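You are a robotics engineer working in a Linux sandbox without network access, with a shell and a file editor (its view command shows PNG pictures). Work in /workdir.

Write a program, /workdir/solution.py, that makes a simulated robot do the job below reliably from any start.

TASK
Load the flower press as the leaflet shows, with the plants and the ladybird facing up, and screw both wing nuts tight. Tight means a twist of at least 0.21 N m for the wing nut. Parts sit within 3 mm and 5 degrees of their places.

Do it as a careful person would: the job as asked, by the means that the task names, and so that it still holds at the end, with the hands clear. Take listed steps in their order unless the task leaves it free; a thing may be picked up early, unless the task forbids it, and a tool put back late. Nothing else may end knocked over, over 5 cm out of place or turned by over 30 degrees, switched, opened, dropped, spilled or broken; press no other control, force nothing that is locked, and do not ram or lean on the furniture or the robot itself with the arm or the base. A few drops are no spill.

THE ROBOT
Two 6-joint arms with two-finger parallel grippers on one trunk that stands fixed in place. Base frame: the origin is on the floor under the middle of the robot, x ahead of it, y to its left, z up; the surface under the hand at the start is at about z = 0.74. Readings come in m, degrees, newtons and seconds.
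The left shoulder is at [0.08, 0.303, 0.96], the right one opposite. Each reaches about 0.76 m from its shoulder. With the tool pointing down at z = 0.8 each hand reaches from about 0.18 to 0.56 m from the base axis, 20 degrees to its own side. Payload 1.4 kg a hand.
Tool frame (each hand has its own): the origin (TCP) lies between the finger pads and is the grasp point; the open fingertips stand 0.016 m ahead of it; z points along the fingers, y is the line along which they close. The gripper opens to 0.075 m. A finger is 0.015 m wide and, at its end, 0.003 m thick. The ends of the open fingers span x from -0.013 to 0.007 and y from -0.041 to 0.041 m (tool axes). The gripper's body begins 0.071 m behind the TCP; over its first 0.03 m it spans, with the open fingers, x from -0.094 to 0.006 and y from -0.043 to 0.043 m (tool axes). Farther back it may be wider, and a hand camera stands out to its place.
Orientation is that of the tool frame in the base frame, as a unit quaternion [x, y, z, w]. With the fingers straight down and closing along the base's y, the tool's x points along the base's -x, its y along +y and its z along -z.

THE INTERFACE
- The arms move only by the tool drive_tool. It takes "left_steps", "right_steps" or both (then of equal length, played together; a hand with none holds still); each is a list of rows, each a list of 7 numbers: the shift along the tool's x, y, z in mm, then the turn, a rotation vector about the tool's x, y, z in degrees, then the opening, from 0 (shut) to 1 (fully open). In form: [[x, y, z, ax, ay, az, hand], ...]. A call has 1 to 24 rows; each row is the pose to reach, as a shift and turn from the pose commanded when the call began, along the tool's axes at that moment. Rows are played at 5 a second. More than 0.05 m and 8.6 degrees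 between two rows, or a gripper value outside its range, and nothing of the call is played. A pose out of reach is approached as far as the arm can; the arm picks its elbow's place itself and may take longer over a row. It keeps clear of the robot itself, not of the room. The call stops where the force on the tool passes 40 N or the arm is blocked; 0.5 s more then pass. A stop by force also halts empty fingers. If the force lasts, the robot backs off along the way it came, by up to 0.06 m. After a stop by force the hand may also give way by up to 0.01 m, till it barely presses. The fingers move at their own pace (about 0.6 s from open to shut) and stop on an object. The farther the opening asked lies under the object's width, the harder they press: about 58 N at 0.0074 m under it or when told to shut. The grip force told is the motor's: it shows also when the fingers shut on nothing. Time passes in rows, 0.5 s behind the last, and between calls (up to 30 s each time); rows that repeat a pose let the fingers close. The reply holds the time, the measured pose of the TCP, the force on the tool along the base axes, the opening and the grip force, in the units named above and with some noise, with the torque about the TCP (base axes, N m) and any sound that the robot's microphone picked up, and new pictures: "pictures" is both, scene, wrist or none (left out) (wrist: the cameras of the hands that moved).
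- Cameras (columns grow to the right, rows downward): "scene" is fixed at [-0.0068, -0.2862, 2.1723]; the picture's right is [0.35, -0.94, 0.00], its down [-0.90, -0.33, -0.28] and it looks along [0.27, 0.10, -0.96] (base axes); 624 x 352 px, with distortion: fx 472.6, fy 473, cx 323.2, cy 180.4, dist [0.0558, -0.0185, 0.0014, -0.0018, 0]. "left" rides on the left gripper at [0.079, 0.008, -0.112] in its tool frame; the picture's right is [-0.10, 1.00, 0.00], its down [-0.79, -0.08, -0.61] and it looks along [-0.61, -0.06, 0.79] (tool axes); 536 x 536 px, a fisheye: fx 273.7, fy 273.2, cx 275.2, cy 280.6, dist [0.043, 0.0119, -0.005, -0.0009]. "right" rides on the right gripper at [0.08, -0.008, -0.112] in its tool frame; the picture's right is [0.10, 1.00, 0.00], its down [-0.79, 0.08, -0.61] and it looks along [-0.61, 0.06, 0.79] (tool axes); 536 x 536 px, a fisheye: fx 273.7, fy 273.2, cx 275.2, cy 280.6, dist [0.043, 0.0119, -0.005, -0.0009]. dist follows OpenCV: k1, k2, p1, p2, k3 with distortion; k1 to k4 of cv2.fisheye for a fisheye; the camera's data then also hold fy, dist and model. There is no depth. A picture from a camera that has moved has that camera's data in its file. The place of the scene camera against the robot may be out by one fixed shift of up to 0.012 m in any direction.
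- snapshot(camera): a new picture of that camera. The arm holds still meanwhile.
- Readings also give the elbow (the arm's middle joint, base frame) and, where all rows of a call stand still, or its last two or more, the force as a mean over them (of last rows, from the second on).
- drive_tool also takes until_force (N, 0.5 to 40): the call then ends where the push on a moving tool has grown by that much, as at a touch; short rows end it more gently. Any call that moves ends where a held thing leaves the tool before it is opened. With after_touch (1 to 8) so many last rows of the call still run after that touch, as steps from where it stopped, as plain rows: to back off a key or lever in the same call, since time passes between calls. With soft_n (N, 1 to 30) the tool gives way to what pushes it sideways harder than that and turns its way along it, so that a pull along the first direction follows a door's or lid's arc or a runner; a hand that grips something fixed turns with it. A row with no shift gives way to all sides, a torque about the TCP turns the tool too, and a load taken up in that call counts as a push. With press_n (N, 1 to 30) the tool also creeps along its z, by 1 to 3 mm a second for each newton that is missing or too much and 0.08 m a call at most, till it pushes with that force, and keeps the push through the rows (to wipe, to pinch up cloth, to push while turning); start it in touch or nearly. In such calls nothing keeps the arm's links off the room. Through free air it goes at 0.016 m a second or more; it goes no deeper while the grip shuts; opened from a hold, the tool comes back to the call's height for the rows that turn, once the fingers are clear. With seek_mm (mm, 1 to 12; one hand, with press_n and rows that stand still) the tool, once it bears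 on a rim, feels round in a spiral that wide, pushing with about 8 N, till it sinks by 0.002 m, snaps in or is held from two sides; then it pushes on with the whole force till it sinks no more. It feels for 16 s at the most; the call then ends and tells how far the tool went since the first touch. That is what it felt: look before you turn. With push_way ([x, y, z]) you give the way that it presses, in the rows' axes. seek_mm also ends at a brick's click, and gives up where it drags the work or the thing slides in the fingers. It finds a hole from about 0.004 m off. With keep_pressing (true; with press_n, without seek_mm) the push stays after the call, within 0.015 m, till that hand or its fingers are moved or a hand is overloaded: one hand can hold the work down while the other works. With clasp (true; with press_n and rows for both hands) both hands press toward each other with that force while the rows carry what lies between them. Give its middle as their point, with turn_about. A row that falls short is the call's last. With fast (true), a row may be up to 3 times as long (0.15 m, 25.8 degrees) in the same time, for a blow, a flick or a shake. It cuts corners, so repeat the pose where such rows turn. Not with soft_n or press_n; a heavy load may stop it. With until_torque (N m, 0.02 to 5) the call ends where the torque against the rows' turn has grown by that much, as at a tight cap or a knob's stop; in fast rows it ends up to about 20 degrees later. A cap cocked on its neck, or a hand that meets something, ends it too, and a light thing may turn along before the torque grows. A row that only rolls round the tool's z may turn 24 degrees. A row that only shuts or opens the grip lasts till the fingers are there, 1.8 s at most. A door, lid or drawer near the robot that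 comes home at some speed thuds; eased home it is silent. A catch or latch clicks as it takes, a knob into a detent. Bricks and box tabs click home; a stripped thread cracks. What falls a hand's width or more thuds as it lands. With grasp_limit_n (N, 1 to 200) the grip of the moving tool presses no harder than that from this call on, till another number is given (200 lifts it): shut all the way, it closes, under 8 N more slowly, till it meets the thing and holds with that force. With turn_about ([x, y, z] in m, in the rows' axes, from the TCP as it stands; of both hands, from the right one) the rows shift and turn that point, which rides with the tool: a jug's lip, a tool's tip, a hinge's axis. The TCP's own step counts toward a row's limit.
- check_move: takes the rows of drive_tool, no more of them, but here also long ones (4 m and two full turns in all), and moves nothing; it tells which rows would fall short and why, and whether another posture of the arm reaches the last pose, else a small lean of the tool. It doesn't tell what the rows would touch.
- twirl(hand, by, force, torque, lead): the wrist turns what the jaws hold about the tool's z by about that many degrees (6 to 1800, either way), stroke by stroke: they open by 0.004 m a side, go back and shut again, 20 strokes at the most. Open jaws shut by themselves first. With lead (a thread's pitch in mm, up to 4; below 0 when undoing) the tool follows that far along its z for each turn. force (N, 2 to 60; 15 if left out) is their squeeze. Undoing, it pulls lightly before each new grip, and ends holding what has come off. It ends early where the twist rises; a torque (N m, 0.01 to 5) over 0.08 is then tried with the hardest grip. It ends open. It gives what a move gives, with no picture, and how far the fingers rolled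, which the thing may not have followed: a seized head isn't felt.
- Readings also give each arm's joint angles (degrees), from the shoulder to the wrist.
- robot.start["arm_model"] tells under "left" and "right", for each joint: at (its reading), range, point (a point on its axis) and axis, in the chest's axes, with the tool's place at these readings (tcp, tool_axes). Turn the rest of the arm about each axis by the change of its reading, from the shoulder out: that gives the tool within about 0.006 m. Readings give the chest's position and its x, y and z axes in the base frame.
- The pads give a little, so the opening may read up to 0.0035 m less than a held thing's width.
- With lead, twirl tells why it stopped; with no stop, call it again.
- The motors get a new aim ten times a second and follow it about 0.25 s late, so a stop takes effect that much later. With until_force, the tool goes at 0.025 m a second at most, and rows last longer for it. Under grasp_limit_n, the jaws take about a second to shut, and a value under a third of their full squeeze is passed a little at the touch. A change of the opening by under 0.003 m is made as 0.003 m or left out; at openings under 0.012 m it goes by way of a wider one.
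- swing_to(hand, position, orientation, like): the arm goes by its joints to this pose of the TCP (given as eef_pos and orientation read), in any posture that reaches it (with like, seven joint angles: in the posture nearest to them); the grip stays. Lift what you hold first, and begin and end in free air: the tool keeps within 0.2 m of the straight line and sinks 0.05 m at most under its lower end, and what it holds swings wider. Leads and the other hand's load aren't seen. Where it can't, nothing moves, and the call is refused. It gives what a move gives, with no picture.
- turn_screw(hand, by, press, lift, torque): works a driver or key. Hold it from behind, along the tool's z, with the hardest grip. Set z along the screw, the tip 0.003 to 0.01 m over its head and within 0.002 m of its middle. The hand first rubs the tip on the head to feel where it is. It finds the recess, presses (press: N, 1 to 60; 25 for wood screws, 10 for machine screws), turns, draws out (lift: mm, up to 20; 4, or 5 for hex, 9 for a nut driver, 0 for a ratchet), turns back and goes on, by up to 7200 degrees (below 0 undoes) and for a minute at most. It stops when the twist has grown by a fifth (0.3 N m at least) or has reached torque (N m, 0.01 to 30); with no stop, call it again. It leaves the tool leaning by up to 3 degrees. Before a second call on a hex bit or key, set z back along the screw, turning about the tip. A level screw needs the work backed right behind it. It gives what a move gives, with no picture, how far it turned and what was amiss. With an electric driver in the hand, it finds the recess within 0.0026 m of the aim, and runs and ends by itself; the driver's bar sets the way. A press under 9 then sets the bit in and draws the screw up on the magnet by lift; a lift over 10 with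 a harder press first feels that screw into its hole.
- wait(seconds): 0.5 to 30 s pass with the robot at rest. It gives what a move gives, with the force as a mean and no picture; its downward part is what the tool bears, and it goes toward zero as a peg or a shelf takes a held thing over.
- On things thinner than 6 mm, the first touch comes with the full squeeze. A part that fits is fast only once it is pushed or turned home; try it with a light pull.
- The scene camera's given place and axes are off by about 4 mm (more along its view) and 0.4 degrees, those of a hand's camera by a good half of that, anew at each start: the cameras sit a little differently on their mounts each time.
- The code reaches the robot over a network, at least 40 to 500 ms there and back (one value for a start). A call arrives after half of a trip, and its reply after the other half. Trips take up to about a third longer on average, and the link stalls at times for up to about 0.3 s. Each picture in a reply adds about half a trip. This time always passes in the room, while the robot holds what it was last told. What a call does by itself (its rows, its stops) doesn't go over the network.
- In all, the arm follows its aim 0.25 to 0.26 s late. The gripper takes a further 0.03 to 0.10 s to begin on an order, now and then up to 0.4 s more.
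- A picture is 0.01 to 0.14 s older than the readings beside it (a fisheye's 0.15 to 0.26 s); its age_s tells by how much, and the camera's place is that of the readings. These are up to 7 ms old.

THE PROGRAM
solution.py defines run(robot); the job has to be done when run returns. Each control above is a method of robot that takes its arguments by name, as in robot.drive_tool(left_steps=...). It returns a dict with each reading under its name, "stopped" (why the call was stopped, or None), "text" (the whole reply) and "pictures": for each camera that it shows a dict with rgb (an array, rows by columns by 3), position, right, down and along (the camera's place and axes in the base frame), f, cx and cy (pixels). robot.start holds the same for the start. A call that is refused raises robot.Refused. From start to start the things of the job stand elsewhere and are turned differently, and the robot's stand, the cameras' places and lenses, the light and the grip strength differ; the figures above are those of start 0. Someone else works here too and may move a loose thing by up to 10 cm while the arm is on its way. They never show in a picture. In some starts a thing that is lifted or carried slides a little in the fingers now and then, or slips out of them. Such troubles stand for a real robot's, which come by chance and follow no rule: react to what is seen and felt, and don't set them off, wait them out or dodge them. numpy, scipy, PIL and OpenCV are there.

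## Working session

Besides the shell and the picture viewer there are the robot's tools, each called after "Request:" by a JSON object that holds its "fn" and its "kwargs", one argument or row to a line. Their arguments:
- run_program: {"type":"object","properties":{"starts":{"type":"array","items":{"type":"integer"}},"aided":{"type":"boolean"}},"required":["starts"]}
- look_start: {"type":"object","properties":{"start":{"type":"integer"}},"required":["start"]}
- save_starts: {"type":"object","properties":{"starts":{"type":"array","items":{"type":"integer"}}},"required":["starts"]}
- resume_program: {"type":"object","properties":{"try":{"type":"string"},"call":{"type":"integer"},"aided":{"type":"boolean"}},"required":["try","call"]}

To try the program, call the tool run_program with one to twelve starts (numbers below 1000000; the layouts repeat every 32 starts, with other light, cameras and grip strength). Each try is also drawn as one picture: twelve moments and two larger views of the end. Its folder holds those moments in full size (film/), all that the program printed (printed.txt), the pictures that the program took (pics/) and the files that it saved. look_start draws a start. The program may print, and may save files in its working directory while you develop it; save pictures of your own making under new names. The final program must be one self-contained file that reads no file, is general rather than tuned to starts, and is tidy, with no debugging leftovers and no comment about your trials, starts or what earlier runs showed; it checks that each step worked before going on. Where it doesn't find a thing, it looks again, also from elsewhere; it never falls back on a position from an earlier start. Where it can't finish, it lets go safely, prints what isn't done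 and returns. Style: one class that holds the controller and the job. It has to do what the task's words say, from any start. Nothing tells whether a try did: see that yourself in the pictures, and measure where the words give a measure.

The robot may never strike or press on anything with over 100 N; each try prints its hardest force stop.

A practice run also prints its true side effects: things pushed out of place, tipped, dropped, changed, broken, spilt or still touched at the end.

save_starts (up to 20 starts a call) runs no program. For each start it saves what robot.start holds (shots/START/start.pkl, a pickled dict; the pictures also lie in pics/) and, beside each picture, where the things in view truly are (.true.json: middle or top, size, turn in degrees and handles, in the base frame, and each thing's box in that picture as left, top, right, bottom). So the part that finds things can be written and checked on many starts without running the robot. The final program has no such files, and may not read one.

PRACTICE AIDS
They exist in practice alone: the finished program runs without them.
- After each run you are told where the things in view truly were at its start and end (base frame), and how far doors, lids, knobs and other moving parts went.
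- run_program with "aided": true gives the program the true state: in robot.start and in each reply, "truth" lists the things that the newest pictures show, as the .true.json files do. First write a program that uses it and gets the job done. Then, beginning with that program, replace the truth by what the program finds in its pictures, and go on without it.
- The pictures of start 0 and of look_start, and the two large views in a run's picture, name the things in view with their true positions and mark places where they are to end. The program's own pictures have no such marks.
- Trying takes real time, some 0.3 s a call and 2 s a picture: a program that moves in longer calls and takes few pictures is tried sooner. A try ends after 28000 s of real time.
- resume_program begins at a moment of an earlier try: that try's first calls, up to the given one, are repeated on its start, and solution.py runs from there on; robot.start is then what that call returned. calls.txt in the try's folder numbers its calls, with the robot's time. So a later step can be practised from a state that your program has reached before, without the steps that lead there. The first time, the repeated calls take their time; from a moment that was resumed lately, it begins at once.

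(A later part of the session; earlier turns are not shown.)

```bash
cd /workdir && cat src/b_vision.py
```

```text
# ---------------------------------------------------------------- pictures

def project(view, points):
    """The pixels of points given in the fisheye camera's frame."""
    radius = np.hypot(points[..., 0], points[..., 1])
    angle = np.arctan2(radius, points[..., 2])
    a2, k = angle * angle, view.dist
    scale = angle * (1 + a2 * (k[0] + a2 * (k[1] + a2 * (k[2] + a2 * k[3])))) / np.maximum(radius, 1e-12)
    return points[..., :2] * scale[..., None] * view.focal + view.centre


def sample(image, pixels, mode=cv2.INTER_LINEAR, border=0):
    pixels = np.asarray(pixels, np.float32)
    grid = pixels.reshape(-1, pixels.shape[-2], 2)
    values = cv2.remap(image, grid[..., 0], grid[..., 1], mode,
                       borderMode=cv2.BORDER_CONSTANT, borderValue=border)
    return values.reshape(pixels.shape[:-1] + image.shape[2:])


def is_hidden(view, pixels):
    return sample(view.hidden, pixels, cv2.INTER_NEAREST, 1) > 0


def hide(view, corners, margin):
    """Marks the pixels of a convex body, given by its corners in the camera's frame, as hidden."""
    share = np.linspace(0, 1, 9)[:, None, None, None]
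    points = corners[None, :, None] * share + corners[None, None, :] * (1 - share)
    outline = cv2.convexHull(np.round(project(view, points.reshape(-1, 3))).astype(np.int32))
    cv2.fillConvexPoly(view.hidden, outline, 1)
    cv2.polylines(view.hidden, [outline], True, 1, 2 * margin + 1)


def make_view(picture, mount, opening):
    """A picture with its colours and with the pixels that the hand itself covers."""
    rgb = np.asarray(picture["rgb"], np.float32)
    smooth = np.log(cv2.GaussianBlur(rgb, (0, 0), 1.0) + 6)
    view = SimpleNamespace(
        focal=np.array([picture["f"], picture["fy"]]), centre=np.array([picture["cx"], picture["cy"]]),
        dist=np.array(picture["dist"]), image=cv2.GaussianBlur(rgb, (0, 0), 0.6),
        colour=np.ascontiguousarray(smooth[..., ::2] - smooth[..., 1:2]))
    rows, columns = np.mgrid[:rgb.shape[0], :rgb.shape[1]]
    across, down = (columns - view.centre[0]) / view.focal[0], (rows - view.centre[1]) / view.focal[1]
    view.hidden = ((np.hypot(across, down) > 1.067) | ((down > 0.32) & (abs(across) < 0.62))).astype(np.uint8)
    finger = np.array([(0.001, 0, 0.016), (-0.008, 0, 0.016), (0.001, 0.004, 0.016), (0.006, 0, -0.005),
                       (-0.085, 0, -0.066), (0.006, 0, -0.066), (0.006, 0.028, -0.066),
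                       (0.006, 0.022, -0.045), (0.006, 0.008, -0.01)]) + [0, opening / 2, 0]
    for side in (-1, 1):
        hide(view, transform(inverse(mount), finger * [1, side, 1]), 5)
    return view


def plan_view(view, height, centre, size, pitch):
    """The picture laid out on a level plane: grid points, their pixels, and which are seen."""
    xs, ys = (c + np.arange(-s / 2, s / 2, pitch) for c, s in zip(centre, size))
    points = np.dstack([*np.meshgrid(xs, ys), np.full((len(ys), len(xs)), height)])
    pixels = project(view, transform(inverse(view.camera), points))
    rays = points - view.camera[:3, 3]
    steep = np.hypot(rays[..., 0], rays[..., 1]) < -2.2 * rays[..., 2]
    return points, pixels, steep & ~is_hidden(view, pixels)


def table_grey(view, fallback):
    """The table's colour in this picture: the commonest colour that is nearly grey."""
    _, pixels, seen = plan_view(view, TABLE, (0.5, -0.3), (0.5, 0.7), 0.005)
    colours = sample(view.colour, pixels)[seen]
    grey = np.array(fallback, float)
    for reach in (0.16, 0.1, 0.06):
        near = np.linalg.norm(colours - grey, axis=1) < reach
        if near.sum() < 100:
            break
        grey = np.median(colours[near], axis=0)
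    return grey


def slab_candidates(view, target):
    """Rough poses of slab-sized rectangles of a target colour, or of any colour, each with its colour."""
    pitch = 0.003
    points, pixels, seen = plan_view(view, TABLE + 0.014, (0.48, -0.29), (0.72, 0.96), pitch)
    colours = sample(view.colour, pixels) - view.grey
    coloured = np.linalg.norm(colours, axis=2) > 0.12
    if target is not None:
        coloured &= np.linalg.norm(colours - target, axis=2) < 0.11
    coloured = coloured.astype(np.float32)
    coloured = cv2.morphologyEx(coloured, cv2.MORPH_CLOSE, np.ones((3, 3), np.uint8))
    signed = ((2 * coloured - 1) * seen).astype(np.float32)
    xs, ys = np.meshgrid(*[np.arange(-35, 36) * pitch] * 2)
    angles = np.arange(-180, 0, 5)
    scores = []
    for angle in angles:
        c, s = np.cos(np.radians(angle)), np.sin(np.radians(angle))
        outside = np.maximum(abs(c * xs + s * ys) - LENGTH / 2, abs(c * ys - s * xs) - WIDTH / 2)
        inner, rim = outside < -0.003, (outside > 0.005) & (outside < 0.016)
        kernel = (inner / inner.sum() - rim / rim.sum()) / 2
        scores.append(cv2.filter2D(signed, -1, kernel.astype(np.float32), borderType=cv2.BORDER_CONSTANT))
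    best, which = np.max(scores, axis=0), np.argmax(scores, axis=0)
    found = []
    while best.max() > 0.4 and len(found) < 8:
        at = np.unravel_index(best.argmax(), best.shape)
        T = pose(rot("z", angles[which[at]]), (*points[at][:2], TABLE))
        local = abs(transform(inverse(T), points))
        inner = (local[..., 0] < LENGTH / 2 - 0.008) & (local[..., 1] < WIDTH / 2 - 0.005) & seen
        best[(local[..., 0] < 0.1) & (local[..., 1] < 0.03)] = 0
        if inner.sum() > 100:
            found.append((T, main_colour(colours[inner])))
    return found


def main_colour(colours):
    centre = np.median(colours, axis=0)
    for _ in range(2):
        distance = np.linalg.norm(colours - centre, axis=1)
        centre = np.median(colours[distance <= np.median(distance)], axis=0)
    return centre


def straight_edge(a, b, outward, count, sigma):
    a, b = np.array(a, float), np.array(b, float)
    share = (np.arange(count)[:, None] + 0.5) / count
    along = (b - a) / np.linalg.norm(b - a)
    return np.c_[a + share * (b - a), np.tile([*along, *outward, sigma], (count, 1))]


def round_edge(centre, radius, angles, sigma):
    c, s, zero = np.cos(angles), np.sin(angles), 0 * angles
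    return np.c_[centre + radius * np.c_[c, s, zero], -s, c, zero, c, s, zero, zero + sigma]


def slab_outline(eye, bottom, top, fine, focal):
    """Edge points of a slab as seen from eye: rows of point, tangent, outward normal, pixel sigma."""
    corners = np.array([[1, -1], [1, 1], [-1, 1], [-1, -1]]) * [LENGTH / 2, WIDTH / 2]
    edges = []
    for a, b in zip(corners, np.roll(corners, -1, axis=0)):
        length = np.linalg.norm(b - a)
        along = (b - a) / length
        outward = np.array([along[1], -along[0], 0])
        facing = (eye[:2] - a) @ outward[:2]
        side_pixels = (focal * facing * (top - bottom) / np.hypot(facing, eye[2] - top)
                       / np.linalg.norm(eye - [*(a + b) / 2, top]))
        if facing <= 0:
            levels = [(top, 0.3)]
        elif not fine:
            levels = [(max(bottom, 0), 0.5)]
        elif bottom < 0 and side_pixels < 3.5:
            levels = [(top, 0.3 + side_pixels)]
        elif bottom < 0:
            levels = [(top, 1.5), (bottom, 1.5)]
        elif side_pixels < 3.5:
            levels = [((bottom + top) / 2, 0.3 + side_pixels)]
        else:
            levels = [(bottom, 0.6), (top, 0.45)]
        for z, sigma in levels:
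            edges.append(straight_edge([*(a + 0.002 * along), z], [*(b - 0.002 * along), z],
                                       outward, int(length / 0.004), sigma))
    return edges


def hole_outlines(top):
    return [round_edge((x, 0, top), HOLE_RADIUS, np.arange(14) * np.pi / 7, 0.25) for x in (-HOLE_X, HOLE_X)]


def leaf_outlines(top, facing):
    inward = np.array([1, 1, 1, 1, 1, 1, -1, -1, -1, 1])
    return [round_edge((facing * x, facing * y, top), LEAF_RADIUS, np.arange(18) * np.pi / 9, 0.25) * inward
            for x, y in LEAVES]


def bolt_outline(eye, x, bottom):
    toward = eye[:2] - [x, 0]
    bearing, distance = np.arctan2(toward[1], toward[0]), np.linalg.norm(toward)
    top = BOLT_TOP - 0.0008
    count = int(min(8, distance * (top - bottom) / (eye[2] - bottom) / 0.0015))
    if count < 1 or distance < 2 * BOLT_RADIUS:
        return [round_edge((x, 0, top), BOLT_RADIUS, np.arange(12) * np.pi / 6, 0.3)]
    edges = [round_edge((x, 0, top), BOLT_RADIUS, bearing + np.pi + np.linspace(-1.3, 1.3, 7), 0.3)]
    for side in (-1, 1):
        angle = bearing + side * np.arccos(BOLT_RADIUS / distance)
        outward = np.array([np.cos(angle), np.sin(angle), 0])
        foot = [x, 0, 0] + BOLT_RADIUS * outward
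        edges.append(straight_edge(foot + [0, 0, bottom + 0.002], foot + [0, 0, top], outward, count, 0.3))
    return edges


def find_edges(view, T, edges, reach, likeness):
    """Looks across each model edge for the nearest strong edge: its pixel, normal and weight."""
    points = transform(T, edges[:, :3])
    pixels = project(view, points)
    along = project(view, transform(T, edges[:, :3] + 1e-4 * edges[:, 3:6])) - pixels
    along /= np.linalg.norm(along, axis=1, keepdims=True) + 1e-12
    normal = along[:, ::-1] * [-1, 1]
    outward = project(view, transform(T, edges[:, :3] + 1e-4 * edges[:, 6:9])) - pixels
    normal *= np.where((outward * normal).sum(1) < 0, -1, 1)[:, None]
    step = 0.25 if likeness is None else 0.5
    offsets = np.arange(-reach, reach + 0.01, step)
    probes = pixels[:, None] + offsets[None, :, None] * normal[:, None]
    if likeness is None:
        change = sum(side * sample(view.image, probes + (0.6 * side * normal + k * along)[:, None], cv2.INTER_CUBIC)
                     for side in (-1, 1) for k in (-0.5, 0.5)) / 2
        light = change.mean(2, keepdims=True)
        strength = np.linalg.norm(0.5 * light + 2 * (change - light), axis=2)
    else:
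        strength = 20 * sum(-np.sign(k) * sample(likeness, probes + (k * normal)[:, None])
                            for k in (-2.5, -1, 1, 2.5))
    hidden = is_hidden(view, probes)
    peak = np.zeros(strength.shape, bool)
    peak[:, 1:-1] = (strength[:, 1:-1] >= strength[:, :-2]) & (strength[:, 1:-1] > strength[:, 2:])
    merit = np.where(peak & ~hidden, strength, 0) * np.exp(-0.5 * (offsets / (0.8 * reach)) ** 2)
    rows, k = np.arange(len(edges)), np.clip(merit.argmax(1), 1, len(offsets) - 2)
    before, at, after = strength[rows, k - 1], strength[rows, k], strength[rows, k + 1]
    offset = offsets[k] + step * np.clip((before - after) / np.minimum(2 * (before - 2 * at + after), -1e-6), -0.5, 0.5)
    seen = ~hidden[:, len(offsets) // 2] & (points[:, 2] > 0)
    weight = np.where(seen & (merit[rows, k] > 0), at * at / (at * at + 36), 0)
    return pixels + offset[:, None] * normal, normal, weight, seen


def fit_edges(view, prior, doubt, model, likeness, reaches):
    """Fits a body's pose in the camera's frame to its edges, first by colour, then finely.

    doubt is the covariance of the prior pose, model gives the edges as seen from an eye.
    """
    T, trust = prior.copy(), np.linalg.inv(doubt)
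    for reach, fine in [(reach, False) for reach in reaches] + [(2.5, True), (2, True), (1.5, True)]:
        edges = np.concatenate(model(inverse(T)[:3, 3], fine))
        found, normal, weight, seen = find_edges(view, T, edges, reach, None if fine else likeness)
        sigma = edges[:, 9] if fine else np.ones(len(edges))
        for scale in (3, 3, 1.5, 1.5, 1.5):
            points = transform(T, edges[:, :3])
            pixels = project(view, points)
            slope = np.stack([((project(view, points + 1e-5 * axis) - pixels) * normal).sum(1) / 1e-5
                              for axis in T[:3, :3].T], axis=1)
            J = np.c_[np.cross(edges[:, :3], slope), slope]
            error = ((found - pixels) * normal).sum(1)
            width = scale * (sigma if fine else max(0.7, reach / 5))
            weighted = J.T * (weight / (1 + (error / width) ** 2) / (2 * sigma) ** 2)
            information = weighted @ J
            T = T @ twist(np.linalg.solve(information + trust, weighted @ error - trust @ untwist(inverse(prior) @ T)))
    good = (weight > 0.3) & (abs(error) < np.maximum(0.7, sigma))
    expected = seen & ((weight > 0.3) | (sigma < 1.5))
    return SimpleNamespace(pose=T, information=information, edges=edges, good=good, seen=seen,
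                           score=good.sum() / max(expected.sum(), 0.7 * seen.sum(), 1))


def face_colour(view, T, height):
    """The main colour of a slab's top and the share that a pattern covers, or None where too little shows."""
    xs, ys = np.meshgrid(np.linspace(-0.075, 0.075, 31), np.linspace(-0.022, 0.022, 9))
    points = transform(T, np.dstack([xs, ys, np.full(xs.shape, height)]))
    pixels = project(view, points)
    seen = ~is_hidden(view, pixels) & (points[..., 2] > 0)
    if seen.sum() < 40:
        return None
    colours = sample(view.colour, pixels)[seen] - view.grey
    colour = main_colour(colours)
    return colour, (abs(colours[:, 0] - colour[0]) > 0.25).mean()


def colour_likeness(view, colour):
    distance = ((view.colour - view.grey - colour) ** 2).sum(2) / (0.45 ** 2 * (colour @ colour))
    return np.exp(-0.5 * distance).astype(np.float32)


def mark_brass(view):
    """Adds to a view how much each pixel looks like brass, whether dull or washed out by glare."""
    red, blue = np.moveaxis(view.colour - view.grey, 2, 0)
    hue = red / np.maximum(-blue, 0.1)
    dull = np.clip((-blue - 0.28) / 0.27, 0, 1) * np.clip((0.27 - abs(hue - 0.32)) / 0.12, 0, 1)
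    r, g, b = np.moveaxis(view.image, 2, 0)
    glare = np.clip((r - 225) / 15, 0, 1) * np.clip((g - b - 8) / 12, 0, 1) * np.clip((0.5 * (g - b) - (r - g)) / 6, 0, 1)
    view.brass = np.maximum(dull, glare).astype(np.float32)
    view.brass_border, view.shown_border = np.pad(view.brass, 200), np.pad(1 - view.hidden, 200)


def nut_outline(eye, fine=True):
    """Edge points of a wing nut's silhouette as seen from eye."""
    sight = (NUT_MIDDLE - eye) / np.linalg.norm(NUT_MIDDLE - eye)
    across = np.linalg.svd(sight[None])[2][1:]

    def flatten(points):
        return (1000 * (points - eye) @ across.T / ((points - eye) @ sight)[:, None]).astype(np.float32)

    hulls = [part[cv2.convexHull(flatten(part), returnPoints=False)[:, 0]] for part in NUT_PARTS]
    edges = []
    for hull in hulls:
        sides = np.roll(hull, -1, axis=0) - hull
        lengths = np.linalg.norm(np.cross(sides, sight), axis=1) + 1e-9
        marks = np.arange(0.0005, lengths.sum(), 0.001)
        k = np.searchsorted(np.cumsum(lengths), marks)
        points = hull[k] + sides[k] * (1 - (np.cumsum(lengths)[k] - marks) / lengths[k])[:, None]
        along = sides[k] / np.linalg.norm(sides[k], axis=1, keepdims=True)
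        outward = np.cross(along, sight)
        outward *= np.sign(((points - hull.mean(0)) * outward).sum(1))[:, None]
        others = [flatten(other) for other in hulls if other is not hull]
        free = [all(cv2.pointPolygonTest(other, tuple(map(float, u)), True) < -2 for other in others)
                for u in flatten(points)]
        edges.append(np.c_[points, along, outward, np.full(len(k), 0.45)][free])
    return edges


def nut_rests():
    """The ways in which a wing nut can lie on a table, as poses about its middle."""
    rests = []
    for tipped, roll, turns in ((0, 0, 180), (90, -18, 360), (90, 0, 360), (90, 18, 360), (121, 0, 360), (180, 0, 180)):
        for angle in range(0, turns, 12):
            R = rot("z", angle) @ rot("x", tipped) @ rot("z", roll)
            rests.append(pose(R, [*-(R @ NUT_MIDDLE)[:2], -(NUT_POINTS @ R[2]).min()]))
    return rests


NUT_RESTS = nut_rests()


def nut_match(view, T, slide=False):
    """How well a nut at T, in the camera's frame, covers the brass round it, and by how many pixels it is off."""
    parts = [project(view, transform(T, part)) for part in NUT_PARTS]
    corner = np.round(parts[0].mean(0)).astype(int) - 64
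    size = np.ptp(np.concatenate(parts), axis=0).max()

    def draw(offset):
        mask = np.zeros((128, 128), np.uint8)
        for part in parts:
            cv2.fillConvexPoly(mask, cv2.convexHull(np.round((part + offset - corner) * 16).astype(np.int32)), 1, shift=4)
        return mask

    window = np.s_[corner[1] + 200:corner[1] + 328, corner[0] + 200:corner[0] + 328]
    brass, shown = view.brass_border[window], view.shown_border[window]
    if brass.shape != (128, 128):
        return 0.0, np.zeros(2)
    mask, offset = draw(0) * shown, np.zeros(2)
    near = brass * cv2.dilate(mask, np.ones((int(size / 5) * 2 + 1,) * 2, np.uint8)) * shown
    if slide and mask.any() and near.any():
        centres = [np.array([m["m10"], m["m01"]]) / m["m00"] for m in map(cv2.moments, (near, mask))]
        offset = centres[0] - centres[1]
        mask = draw(offset) * shown
    both = (near * mask).sum()
    return both / max(near.sum() + mask.sum() - both, 1), offset


def ray(view, pixel):
    """The direction of a pixel in the camera's frame."""
    flat = (pixel - view.centre) / view.focal
    angles = np.linspace(0, 1.4, 50)
    radii = angles * np.polyval([*view.dist[::-1], 1], angles ** 2)
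    angle = np.interp(np.linalg.norm(flat), radii, angles)
    return np.array([*flat * np.sin(angle) / max(np.linalg.norm(flat), 1e-9), np.cos(angle)])


def fit_nut(view, T, doubt, reaches=(4, 3)):
    """Fits a nut near the pose T in the camera's frame; doubt is about the nut's middle."""
    lever = np.eye(6)
    lever[3, 1], lever[4, 0] = -NUT_MIDDLE[2], NUT_MIDDLE[2]
    fit = fit_edges(view, T, lever @ doubt @ lever.T, nut_outline, view.brass, reaches)
    fit.match = nut_match(view, fit.pose)[0]
    return fit


def brass_spots(view, level):
    """Where nut-sized patches of brass would lie if they lay on a level plane."""
    mask = cv2.morphologyEx((view.brass > 0.4).astype(np.uint8), cv2.MORPH_CLOSE, np.ones((5, 5), np.uint8))
    _, _, stats, centres = cv2.connectedComponentsWithStats(mask * (1 - view.hidden))
    eye, spots = view.camera[:3, 3], []
    for stat, centre in zip(stats[1:], centres[1:]):
        way = view.camera[:3, :3] @ ray(view, centre)
        distance = (level + 0.008 - eye[2]) / min(way[2], -0.01)
        scale = distance / view.focal[0]
        if (distance < (0.42 if way[2] < -0.45 else 0.18) and 6e-5 < stat[4] * scale ** 2 < 6e-4
                and 0.013 < stat[2:4].max() * scale < 0.05):
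            spots.append(eye + distance * way)
    return spots


def lying_nut(view, spot):
    """Fits a nut whose middle is near a spot, trying every way in which it can lie."""
    to_camera, guesses = inverse(view.camera), []
    scale = np.linalg.norm(spot - view.camera[:3, 3]) / view.focal[0]
    slope = jacobian(lambda xy: project(view, transform(to_camera, [*xy, spot[2]])), spot[:2].copy(), scale)[1]
    for rest in NUT_RESTS:
        T = shift(*spot - [0, 0, 0.008]) @ rest
        score, offset = nut_match(view, to_camera @ T, slide=True)
        guesses.append((score, shift(*np.linalg.solve(slope, offset)) @ T))
    fits = []
    for _, T in sorted(guesses, key=lambda guess: -guess[0])[:5]:
        axes = np.kron(np.eye(2), T[:3, :3].T)
        doubt = axes @ pose_doubt([2, 2, 12], [0.003, 0.003, 0.001]) @ axes.T
        doubt[2, 2] += np.radians(8) ** 2
        fits.append(fit_nut(view, to_camera @ T, doubt, (3,)))
    return max(fits, key=lambda fit: fit.match + 0.5 * fit.score)


def pose_doubt(turn, move):
    return np.diag(np.r_[np.radians(turn) * np.ones(3), move * np.ones(3)] ** 2)


def slab_points(count, margin=0.0):
    """Points along the long edges and the middle line of a slab's underside."""
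    return np.array([(x, y, 0) for x in np.linspace(-1, 1, count) * (LENGTH / 2 + margin)
                     for y in np.linspace(-1, 1, 3) * (WIDTH / 2 + margin)])


def hand_points(opening, count=9):
    """Points on the hand's surface in the tool's frame."""
    share = np.linspace(0, 1, count)[:, None] ** 2
    lines = []
    for side in (-1, 1):
        for inner, outer in ((0, 0), (0.004, 0.026)):
            a, b = side * (opening / 2 + inner), side * (opening / 2 + outer)
            lines += [(corner + [0, a, 0], (x, b, -0.066)) for corner, x in zip(TIP_CORNERS, (-0.088, 0.008))]
    for x, y, z in ((-0.094, 0.05, -0.071), (0.008, 0.05, -0.071), (-0.094, 0.05, -0.11), (0.05, 0.03, -0.085),
                    (0.075, 0.025, -0.09), (0.1, 0.025, -0.11), (0.105, 0.025, -0.135)):
        lines += [((x, 0, z), (x, -y, z)), ((x, 0, z), (x, y, z))]
    return np.concatenate([np.array(a) + share * np.subtract(b, a) for a, b in lines])


def box_distance(box, points):
    """The distance of points from a box that stands on the table, given as pose, half sizes and top."""
    T, half_length, half_width, top = box
    local = transform(inverse(T), points)
    gaps = np.c_[abs(local[:, 0]) - half_length, abs(local[:, 1]) - half_width, points[:, 2] - top]
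    return np.linalg.norm(np.maximum(gaps, 0), axis=1) + np.minimum(gaps.max(1), 0)
```

```bash
cd /workdir && cat src/c_control.py src/d_survey.py
```

```text
# What the pictures calibrate: per joint an offset, a sag per N m, a play and a slowly changing rest;
# the camera's mount; a shift of the whole arm and the most that the elbow yields to it;
# then x, y and heading of each slab that lies still.
OFFSET, SAG, PLAY, DRIFT, MOUNT = (slice(6 * k, 6 * k + 6) for k in range(5))
SHIFT, YIELD, FIRST_SLAB, SLAB_SLOTS = slice(30, 33), 33, 34, 10
DRIFT_SIGMA = 0.1
USUAL_TORQUES = gravity_torques(np.array([0.0, 45, 85, 50, 90, 0]))
# How far a joint lands from its aim when it is made to take a small step.
STEP_SCATTER = np.array([0.07, 0.3, 0.25, 0.18, 0.3, 0.2])


class FlowerPress:
    """The right arm's controller and the job that it does."""

    def __init__(self, robot):
        self.robot = robot
        self.reply = robot.start
        self.joints = read_joints(robot.start)
        self.command = forward(self.joints)
        self.grip = 1.0
        self.slack = np.zeros(6)
        # How far each joint stays behind its command, going down and going up.
        self.lag = np.array([[-0.35, -1.5, -0.8, -0.45, -0.7, -0.45], [0.35, 1.0, 0.7, 0.55, 0.7, 0.6]])
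        picture = robot.start["pictures"]["right"]
        axes = Rotation.from_matrix(np.array([picture["right"], picture["down"], picture["along"]]).T)
        self.told_mount = inverse(self.command) @ pose(axes.as_matrix(), picture["position"])
        sigma = np.r_[1, 2, 3, 3.5, 2, 3.5, 0, 0.15, 0.2, 0.5, 1, 0, 0.1, 0.04, 0.04, 0.06, 0.1, 0.1,
                      [DRIFT_SIGMA] * 6, [0.005] * 3, [0.0015] * 3, [0.005] * 3, 1.2, [0] * 3 * SLAB_SLOTS]
        # The offsets turn the hand but hardly move it in the middle of its range: the shift makes up for them.
        coupling = np.eye(len(sigma))
        middle = backward(pose(DOWN, (0.35, -0.3, 0.9)))
        coupling[SHIFT, OFFSET] = -jacobian(lambda q: forward(q)[:3, 3], middle, 1e-3)[1]
        self.covariance = coupling @ np.diag(sigma ** 2) @ coupling.T
        self.state = np.zeros(len(sigma))
        self.state[SHIFT], self.state[YIELD] = (0, 0, 0.004), 11.5
        self.state[SAG] = 0, 0.15, 0.1, 0.3, 0.3, 0
        self.state[PLAY] = -0.1, -0.03, -0.03, -0.03, -0.08, -0.04
        self.grey = np.array([-0.02, -0.02])
        self.view = None
        self.slabs = []
        self.base = None
        self.stack = []
        self.held = None
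        self.nuts = []
        self.fitted = {}
        self.rests = []
        self.footprints = []
        self.leaflet_foot = np.inf
        self.turned = 0
        self.facing = 0
        self.adrift = False
        self.stroke_miss = np.zeros(3)

    # ------------------------------------------------------------ where the hand truly is

    def joint_error(self, q, state):
        return (state[OFFSET] + state[SAG] * (gravity_torques(q) - USUAL_TORQUES)
                + state[PLAY] * self.slack + state[DRIFT])

    @staticmethod
    def arm_shift(T, state, shifted=False):
        """The arm's shift at a pose that has it or not; it fades as the elbow straightens."""
        span, most = arm_span(T), np.radians(state[YIELD]) / 2
        length = np.linalg.norm(span)
        along = state[SHIFT] @ span / length
        half_bend = np.arccos(min(1, length * np.cos(most * shifted) / ARM_LENGTH)) + np.sign(along) * most * shifted
        return state[SHIFT] * np.clip(ARM_LENGTH * most * np.sin(half_bend) / max(abs(along), 1e-6), 0, 1)

    def tool(self, q=None, state=None):
        q = self.joints if q is None else q
        state = self.state if state is None else state
        T = forward(q + self.joint_error(q, state))
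        return shift(*self.arm_shift(T, state)) @ T

    def mount(self, state=None):
        return self.told_mount @ twist((self.state if state is None else state)[MOUNT])

    def camera(self, state=None):
        return self.tool(state=state) @ self.mount(state)

    def joints_for(self, T):
        """The readings at which the tool is truly at T, or None."""
        true = backward(shift(*-self.arm_shift(T, self.state, shifted=True)) @ T)
        if true is None or np.linalg.norm(arm_span(T)) > ARM_LENGTH - 0.001:
            return None
        return true - self.joint_error(true - self.joint_error(true, self.state), self.state)

    def margin(self, T):
        return joint_margin(self.joints_for(T))

    # ------------------------------------------------------------ moving

    def take_reply(self, reply):
        before = self.joints
        self.reply, self.joints = reply, read_joints(reply)
        moved = self.joints - before
        self.slack = np.clip(self.slack + np.where(abs(moved) > 0.06, moved, 0) / 0.15, -1, 1)
        kept = np.exp(-np.linalg.norm(moved) / 40 - 0.02)
        self.state[DRIFT] *= kept
        self.covariance[DRIFT] *= kept
        self.covariance[:, DRIFT] *= kept
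        self.covariance[DRIFT, DRIFT] += np.eye(6) * DRIFT_SIGMA ** 2 * (1 - kept ** 2)

    def play(self, commands, grip=None, picture=False, **options):
        """Plays commanded tool poses as rows; tells whether they all ran."""
        grips = np.broadcast_to(self.grip if grip is None else grip, len(commands))
        self.grip = float(grips[-1])
        for first in range(0, len(commands), 24):
            part = commands[first:first + 24]
            steps = [untwist(inverse(self.command) @ T) for T in part]
            rows = [[*map(float, 1000 * step[3:]), *map(float, np.degrees(step[:3])), float(opening)]
                    for step, opening in zip(steps, grips[first:])]
            wanted = picture and first + 24 >= len(commands)
            self.take_reply(self.robot.drive_tool(right_steps=rows, pictures="wrist" if wanted else "none", **options))
            self.command = part[-1]
            if self.reply["stopped"]:
                self.command, self.adrift = forward(self.joints), True
                return False
        return True

    def resume_command(self):
        """After a stop the commanded pose is known only roughly: names it anew, in free air."""
        T = self.command @ shift(z=-0.005)
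        try:
            self.take_reply(self.robot.swing_to(hand="right", position=T[:3, 3].tolist(),
                                                orientation=Rotation.from_matrix(T[:3, :3]).as_quat().tolist()))
        except self.robot.Refused:
            return
        self.command, self.adrift = T, bool(self.reply["stopped"])

    def path(self, start, end, step):
        """Joint waypoints: a straight line over short ways, else a swing at evenly changing height."""
        a, b = forward(start)[:3, 3], forward(end)[:3, 3]
        distance = np.linalg.norm(b - a)
        count = int(np.ceil(max(distance / step, abs(end - start).max() / min(5.0, 400 * step), 1)))
        waypoints = []
        for share in np.arange(1, count) / count:
            q = start + share * (end - start)
            T = forward(q)
            axes = slice(0, 3) if distance < 0.15 else slice(2, 3)
            T[axes, 3] = (a + share * (b - a))[axes]
            straight = backward(T)
            waypoints.append(straight if joint_margin(straight) > 0 and abs(straight - q).max() < 30 else q)
        return waypoints + [end]

    def pressing(self, q, force):
        """How far the commands must lie beyond joint angles q for the fingertips to press down with a force."""
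        slope = jacobian(lambda q: transform(forward(q), [-0.005, 0, FINGERTIP])[2:], q, 1e-3)[1][0]
        return -force * np.degrees(slope) / STIFFNESS

    def follow(self, waypoints, rest=3, learn=True, press=0.0, **options):
        """Drives through joint waypoints, each joint's command leading it by what friction and pressing take."""
        steps = np.diff([self.joints, *waypoints], axis=0)
        lean, commands, last = np.zeros(6), [], self.command
        for q, step, force in zip(waypoints, steps, np.broadcast_to(press, len(steps))):
            lean = np.clip(lean + step / 0.08, -1, 1)
            aim = q + self.lag.mean(0) + lean * (self.lag[1] - self.lag[0]) / 2 + (force and self.pressing(q, force))
            aim = np.clip(aim, JOINT_LOW - [0, 0, 4, 0, 0, 0], JOINT_HIGH)
            gap = untwist(inverse(last) @ forward(aim))
            longest_turn = 20 if options.get("fast") else 8.5
            parts = int(max(np.linalg.norm(gap[3:]) / 0.045, np.degrees(np.linalg.norm(gap[:3])) / longest_turn)) + 1
            commands += [last @ twist(gap * k / parts) for k in range(1, parts + 1)]
            last = commands[-1]
        done = self.play(commands + [last] * rest, **options)
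        if done and learn and rest >= 3 and not np.any(press):
            for j in np.flatnonzero((abs(lean) == 1) & (abs(steps[-3:].sum(0)) > 0.4)):
                way = int(lean[j] > 0)
                self.lag[way, j] += 0.25 * np.clip(aim[j] - self.joints[j] - self.lag[way, j], -0.8, 0.8)
        return done

    def move(self, *targets, step=0.025, **options):
        """Moves the tool through true poses, step metres a row."""
        waypoints = [self.joints]
        for T in targets:
            q = self.joints_for(T)
            if joint_margin(q) < 0:
                raise RuntimeError("a place is out of the hand's reach")
            waypoints += self.path(waypoints[-1], q, step)
        return self.follow(waypoints[1:], **options)

    def best_step(self, misfit):
        """The step of the fewest joints that removes a misfit of the tool's pose, and that misfit's size.

        Joints stick and then jump, so each one that moves brings an error of its own.
        """
        error, J = jacobian(lambda q: misfit(self.tool(q)), self.joints, 1e-3)
        best, cost = np.zeros(6), np.inf
        for chosen in itertools.product((False, True), repeat=6):
            A = J * chosen
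            step = -np.linalg.solve(A.T @ A + 0.02 * np.eye(6), A.T @ error)
            expected = ((error + A @ step) ** 2).sum() + ((A * STEP_SCATTER) ** 2).sum() * 0.3 + 0.02 * step @ step
            if any(chosen) and expected < cost and joint_margin(self.joints + step) > 0:
                best, cost = step, expected
        return best, np.linalg.norm(error)

    def settle(self, misfit, tries=8):
        """Nudges the joints until misfit, a vector in units of its tolerances, is under 1."""
        urge = np.zeros(6)
        for _ in range(tries):
            step, size = self.best_step(misfit)
            if size < 1:
                return True
            before = self.joints
            urge = np.where(urge * step > 0, urge, 0)
            self.follow([self.joints + step + urge], learn=False)
            stuck = (step != 0) & (abs(self.joints - before) < 0.3 * abs(step))
            urge = np.where(stuck, urge + 0.2 * np.sign(step), 0)
        return np.linalg.norm(misfit(self.tool())) < 1

    def reach(self, T, across=0.0015, height=0.002, turn=2.0, tries=6, **options):
        """Moves to a true pose and works off what the friction leaves."""
        def misfit(tool):
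            error = untwist(inverse(T) @ tool)
            return np.r_[np.degrees(error[:3]) / turn, (tool[:3, 3] - T[:3, 3]) / [across, across, height]]

        self.move(T, **options)
        return self.settle(misfit, tries)

    def lower_onto(self, T, across=0.0015):
        """Lines up just over T and comes down to it, or as far as the table lets the hand, without pressing."""
        self.reach(shift(z=0.005) @ T, across, 0.002, 3, step=0.005)
        for _ in range(3):
            before = self.tool()[2, 3]
            self.move(T, step=0.002, learn=False)
            if self.tool()[2, 3] < T[2, 3] + 0.0007:
                return
            if self.tool()[2, 3] > before - 0.0003:
                break
        self.follow([self.joints], rest=1)

    def set_grip(self, opening, force=None, rows=4):
        options = {} if force is None else {"grasp_limit_n": force}
        self.play([self.command] * rows, grip=min(1.0, opening / FULL_OPENING), **options)
        return self.reply["right_width"]

    # ------------------------------------------------------------ finding slabs

    def slab_pose(self, slab, state=None):
        x, y, angle = (self.state if state is None else state)[slab.slot:slab.slot + 3]
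        return pose(rot("z", angle) @ slab.lean, (x, y, slab.height))

    def place_slab(self, slab, T, sigma=0.01, turn=6.0):
        """Takes a slab to lie at about T, forgetting what was known of it."""
        if not any(other is slab for other in self.slabs):
            used = [other.slot for other in self.slabs]
            slab.slot = next(k for k in range(FIRST_SLAB, len(self.state), 3) if k not in used)
            self.slabs.append(slab)
        slab.height, slab.lean = T[2, 3], rot("z", -heading(T)) @ T[:3, :3]
        own = slice(slab.slot, slab.slot + 3)
        self.state[own] = T[0, 3], T[1, 3], heading(T)
        self.covariance[own] = 0
        self.covariance[:, own] = 0
        self.covariance[own, own] = np.diag([sigma, sigma, turn]) ** 2

    def forget(self, slab):
        self.slabs = [other for other in self.slabs if other is not slab]

    def expect(self, slab):
        """A slab's expected pose in the camera's frame and that pose's derivative by the state."""
        T = inverse(self.camera()) @ self.slab_pose(slab)
        columns = [*range(FIRST_SLAB), *range(slab.slot, slab.slot + 3)]
        _, J = jacobian(lambda state: untwist(inverse(self.camera(state) @ T) @ self.slab_pose(slab, state)),
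                        self.state, 1e-5, columns)
        return T, J

    def compare(self, slab, fit):
        """How unlikely a fitted pose is for a slab, with the Kalman gain and what it applies to."""
        expected, J = self.expect(slab)
        floor = pose_doubt([0.4, 0.4, 0.05], [1.5e-4, 1.5e-4, 3e-4])
        weight = np.linalg.solve(2 * np.eye(6) + fit.information @ floor, fit.information)
        weight = np.linalg.solve(np.eye(6) + weight @ J @ self.covariance @ J.T, weight)
        error = untwist(inverse(expected) @ fit.pose)
        return error @ weight @ error, self.covariance @ J.T @ weight, error, J

    def absorb(self, slab, fit):
        """Learns from a fit; an unlikely one may mean that the slab was moved. A sheet aslant only takes the pose."""
        if not slab.flat:
            self.place_slab(slab, self.view.camera @ fit.pose, 0.003, 2.0)
            return True
        fit.surprise, gain, error, J = self.compare(slab, fit)
        if fit.surprise > 20 and fit.score > 0.85:
            self.place_slab(slab, self.slab_pose(slab), 0.006, 4.0)
            fit.surprise, gain, error, J = self.compare(slab, fit)
        if fit.surprise > 40:
            return False
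        self.state += gain @ error
        self.covariance -= gain @ J @ self.covariance
        self.covariance = (self.covariance + self.covariance.T) / 2
        self.view.camera = self.camera()
        return True

    def fit_slab(self, kind, T, doubt, reaches, below=0.0, facing=0):
        """Fits a slab near the pose T in the camera's frame; None where too little of it shows."""
        view, top = self.view, THICKNESS[kind]
        face = face_colour(view, T, top)
        if face is None:
            return None
        colour = face[0] if np.linalg.norm(face[0] - COLOUR[kind]) < COLOUR_SPREAD else np.array(COLOUR[kind])

        def model(eye, fine):
            edges = slab_outline(eye, -below, top, fine, view.focal[0])
            if fine and kind == "base":
                edges += bolt_outline(eye, -HOLE_X, top) + bolt_outline(eye, HOLE_X, top)
            elif fine and not below:
                edges += hole_outlines(top)
            elif facing and below:
                edges = [np.c_[edge[:, :9], np.maximum(edge[:, 9], 1)] for edge in edges]
            if facing and (fine or below):
                edges += leaf_outlines(top, facing)
            return edges

        fit = fit_edges(view, T, doubt, model, colour_likeness(view, colour), reaches)
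        face = face_colour(view, fit.pose, top)
        if face is None or fit.seen.sum() < 36:
            return None
        inner = fit.seen & (abs(fit.edges[:, 0]) < LENGTH / 2 - 0.005) & (abs(fit.edges[:, 1]) < 0.01)
        fit.inner_score = fit.good[inner].sum() / max(inner.sum(), 14)
        fit.pattern = face[1]
        fit.valid = fit.score > 0.7 and np.linalg.norm(face[0] - COLOUR[kind]) < COLOUR_SPREAD
        return fit

    def measure(self, slab, loosely=False):
        """Fits a slab in the newest picture, starting from where it is expected."""
        T, J = self.expect(slab)
        distance = np.linalg.norm(T[:3, 3])
        if distance > 0.45:
            return None
        doubt = J @ self.covariance @ J.T
        if loosely or not slab.flat:
            doubt += pose_doubt([4, 2, 1], [0.002, 0.002, 0.005])
        pixels = 3 * np.sqrt(doubt[3, 3] + doubt[4, 4] + doubt[2, 2] * 0.007) * self.view.focal[0] / distance
        reaches = [reach for reach in (12, 8, 5) if reach < 2 * pixels] + [3]
        doubt = 4 * doubt + pose_doubt(1.0, 0.001)
        if slab.kind == "base" and self.stack:
            return self.fit_stack(T, doubt, reaches)
        return self.fit_slab(slab.kind, T, doubt, reaches)

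    def stack_height(self):
        return STACK_FOOT + sum(THICKNESS[kind] for kind in self.stack)

    def fit_stack(self, T, doubt, reaches):
        """Fits the loaded press: its top sheet first, then the bolts, on which that sheet has some play."""
        top = self.stack_height()
        lift = shift(z=top - THICKNESS[self.stack[-1]])
        sheet = self.fit_slab(self.stack[-1], T @ lift, doubt, reaches, lift[2, 3], self.facing)
        if sheet is None:
            return None
        lever = np.eye(6)
        lever[3, 1], lever[4, 0] = lift[2, 3], -lift[2, 3]
        play = pose_doubt([0.01, 0.01, 0.4], [0.0006, 0.0006, 0.0001])
        information = lever.T @ np.linalg.solve(np.eye(6) + sheet.information @ play, sheet.information) @ lever

        def model(eye, fine):
            return bolt_outline(eye, -HOLE_X, top) + bolt_outline(eye, HOLE_X, top)

        fit = fit_edges(self.view, sheet.pose @ inverse(lift), np.linalg.inv(information + np.linalg.inv(doubt)),
                        model, None, ())
        fit.information = fit.information + information
        fit.inner_score = fit.good.sum() / max(fit.seen.sum(), 14)
        fit.score, fit.pattern, fit.valid, fit.sheet = sheet.score, sheet.pattern, sheet.valid, sheet
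        return fit

    def track(self, slab):
        """Whether the newest picture shows a slab where it is expected; None if that is out of view."""
        fit = slab.fit = self.measure(slab)
        if fit is not None and fit.valid and self.absorb(slab, fit):
            slab.misses = 0
            return True
        slab.misses += fit is not None
        return None if fit is None else False

    def wanted(self, kind):
        """How many slabs of a kind should be lying about."""
        if kind == "base":
            return 1
        return LEAFLET[len(self.stack):].count(kind) - (self.held is not None and self.held.kind == kind)

    def discover(self):
        """Looks in the newest picture for the slabs that aren't known or weren't where they should be."""
        missing = [kind for kind in COLOUR
                   if sum(slab.kind == kind and not slab.misses for slab in self.slabs) < self.wanted(kind)]
        shown = {kind: self.stack[-1] if kind == "base" and self.stack else kind for kind in missing}
        for target in [None] * bool(missing) + sorted(set(shown.values())):
            for T, colour in slab_candidates(self.view, COLOUR.get(target)):
                kinds = [kind for kind in missing if np.linalg.norm(colour - COLOUR[shown[kind]]) < COLOUR_SPREAD
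                         and sum(slab.kind == kind and not slab.misses for slab in self.slabs) < self.wanted(kind)]
                taken = any(slab.seen and np.linalg.norm(self.slab_pose(slab)[:2, 3] - T[:2, 3]) < 0.015
                            for slab in self.slabs)
                if kinds and not taken:
                    self.identify(T, kinds, shown)

    def identify(self, T, kinds, shown):
        """Tells by pattern and by holes or bolts which slab lies at T, and starts tracking it."""
        slab = SimpleNamespace(kind=None, flat=True, seen=True, misses=0)
        options = []
        for kind in kinds:
            slab.kind = kind
            self.place_slab(slab, shift(z=0 if kind == "base" else REST_HEIGHT) @ T, 0.004, 3.0)
            fit = self.measure(slab, loosely=kind != "base")
            if fit is None or not fit.valid or fit.score < 0.8 or fit.inner_score < 0.6:
                continue
            if shown[kind] in ("daisy", "fern") or (shown[kind] == "ladybird") == (fit.pattern > 0.05):
                options.append((fit.score + fit.inner_score + 0.2 * (kind == "base" and bool(self.stack)), kind, fit))
        if not options:
            self.forget(slab)
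            return
        _, slab.kind, slab.fit = max(options, key=lambda option: option[0])
        found = self.view.camera @ slab.fit.pose
        if slab.kind == "base" and self.base is not None and found[:2, 0] @ self.base.along < 0:
            self.forget(slab)
            self.identify(T @ pose(rot("z", 180)), ["base"], shown)
            return
        surprises = {}
        for height in (0,) if slab.kind == "base" else (REST_HEIGHT, 0):
            self.place_slab(slab, pose(rot("z", heading(found)), (*found[:2, 3], TABLE + height)), 0.03)
            surprises[height] = self.compare(slab, slab.fit)[0] + 3 * (height == 0 and slab.kind != "base")
        height = min(surprises, key=surprises.get)
        self.place_slab(slab, pose(rot("z", heading(found)), (*found[:2, 3], TABLE + height)), 0.03)
        slab.flat = surprises[height] < 30
        others = [other for other in self.slabs if other is not slab and other.kind == slab.kind]
        twin = any(other.seen and np.linalg.norm(self.slab_pose(other)[:2, 3] - found[:2, 3]) < 0.015 for other in others)
        if twin or not slab.flat and (slab.kind == "base" or not -0.004 < found[2, 3] - TABLE < 0.05 or tilt(found) > 40):
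            self.forget(slab)
            return
        self.absorb(slab, slab.fit)
        if len(others) >= self.wanted(slab.kind):
            self.forget(max(others, key=lambda other: other.misses))
        if slab.kind == "base":
            self.base, slab.along = slab, found[:2, 0]

    def look(self, search=False):
        """Takes a picture, once the arm is at rest, and measures all that it shows."""
        self.play([self.command] * 2, picture=True)
        self.study(search)

    def study(self, search):
        self.take_view()
        for slab in sorted(self.slabs, key=lambda slab: np.linalg.norm(self.expect(slab)[0][:3, 3])):
            slab.seen = self.track(slab)
        for nut in self.fitted.values():
            if nut.seen:
                found = self.view.camera @ nut.fit.pose
                nut.pose = pose(rot("z", heading(found)), found[:3, 3])
        if search:
            self.discover()
            self.spot_nuts()

    def take_view(self):
        """Prepares the newest picture, and measures and hides what is in the hand or on the bolts."""
        self.view = view = make_view(self.reply["pictures"]["right"], self.mount(), self.reply["right_width"])
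        view.camera = self.camera()
        view.grey = self.grey
        mark_brass(view)
        if self.held is not None:
            self.measure_held_nut() if self.held.kind == "nut" else self.measure_held_sheet()
        for nut in self.fitted.values():
            self.measure_fitted_nut(nut)
        view.grey = self.grey = table_grey(view, self.grey)

    def measure_held_sheet(self):
        """Measures how the sheet in the hand lies before the camera, and hides what it covers."""
        sheet, fits = self.held, []
        slips = [pose(rot("y", pitch), (x, 0, z)) for x in (0, -0.008, 0.008, -0.016, 0.016)
                 for pitch, z in ((0, 0), (0, -0.005), (-7, 0), (7, 0))]
        doubt = pose_doubt([3, 5, 1.5], [0.005, 0.002, 0.005])
        for slip, reaches in itertools.product(slips, ((4,), (12, 8, 5, 3))):
            for facing in (-1, 1) if sheet.kind == "ladybird" else (0,):
                fit = self.fit_slab(sheet.kind, sheet.in_camera @ slip, doubt, reaches, facing=facing)
                fits += [fit] if fit is not None and fit.valid else []
            if any(min(fit.score, fit.inner_score + 0.1) > 0.85 for fit in fits):
                break
        sheet.fit = max(fits, key=lambda fit: fit.score + 0.3 * fit.inner_score, default=None)
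        sheet.seen = sheet.fit is not None
        if sheet.seen:
            sheet.in_camera = sheet.fit.pose
        corners = [(x * LENGTH / 2, y * WIDTH / 2, z) for x in (-1, 1) for y in (-1, 1) for z in (0, THICKNESS[sheet.kind])]
        hide(self.view, transform(sheet.in_camera, corners), 3)

    def watch_pose(self, point, distance, turn=0.0, lean=0.0):
        """A reachable tool pose from which a point shows well clear of the fingers, or None."""
        sight = transform(self.mount(), distance * rot("x", 22)[:, 2])
        for extra, swing in itertools.product((0, 10, 20, 30, 40), (0, 30, -30)):
            R = rot("z", bearing(point) + turn + swing) @ rot("y", -lean - extra) @ DOWN
            T = pose(R, np.asarray(point) - R @ sight)
            if self.margin(T) > 6 and T[2, 3] > TABLE + 0.08:
                return T
        return None

    def park_left_hand(self):
        if self.reply["left_eef_pos"][1] < 0.3:
            self.take_reply(self.robot.swing_to(hand="left", position=[0.3, 0.36, 0.98], orientation=[0, 1, 0, 0]))

    def watch(self, x, y, distance=0.3, turn=0.0, lean=0.0):
        T = self.watch_pose((x, y, TABLE), distance, turn, lean)
        if T is not None:
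            self.travel(T)
            self.look(search=True)

    def search(self, found, near=None):
        """Looks near a place from several sides, then all over the table, until found() gives something."""
        views = [] if near is None else [(*near, 0.24, 0, 0), (*near, 0.28, 60, 0), (*near, 0.28, -60, 0)]
        places = sorted((self.slab_pose(slab)[:2, 3] for slab in self.slabs), key=lambda place: -place[0] - place[1])
        views += [(*place, 0.28, 0, 0) for place in places[::2]]
        closer = [(x, y, 0.24, turn, 0) for x, turn in ((0.3, 0), (0.45, 40), (0.6, -20)) for y in (-0.55, -0.3, -0.05)]
        for view in (*views, *SURVEY, *closer):
            if found():
                break
            self.watch(*view)
        return found()

    def survey(self):
        """Finds the parts, and from them the racks, the table's sure extent and the leaflet behind it all."""
        def all_slabs():
            return all(sum(slab.kind == kind for slab in self.slabs) >= self.wanted(kind) for kind in COLOUR)

        for view in SURVEY[:4]:
            self.watch(*view)
        self.search(lambda: all_slabs() and sum(nut.sure for nut in self.nuts) >= 2)
        self.find_slabs("base")
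        self.rests = [self.slab_pose(slab) for slab in self.slabs if slab.height > TABLE + REST_HEIGHT / 2]
        self.footprints = np.concatenate([transform(self.slab_pose(slab), slab_points(2)) for slab in self.slabs]
                                         + [transform(nut.pose, NUT_POINTS) for nut in self.nuts if nut.sure])[:, :2]
        self.leaflet_foot = self.footprints[:, 0].max() + 0.03

    def on_table(self, point, room):
        """Whether a point lies so far within the ring of the parts' first places, and so surely on the table."""
        hull = cv2.convexHull(np.float32(self.footprints))
        return cv2.pointPolygonTest(hull, (float(point[0]), float(point[1])), True) > room

    def find_press(self, turn=0.0):
        """Looks at the press from close by, and searches for it if it isn't there."""
        near = self.slab_pose(self.base)[:2, 3]
        self.watch(*near, 0.2, turn)
        if not self.search(lambda: self.base.seen, near):
            raise RuntimeError("the press can't be found")

    def find_slabs(self, kind, near=None):
        slabs = self.search(lambda: [slab for slab in self.slabs if slab.kind == kind and slab.misses < 2], near)
        if not slabs:
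            raise RuntimeError("the %s can't be found" % NAMES[kind])
        return slabs
```

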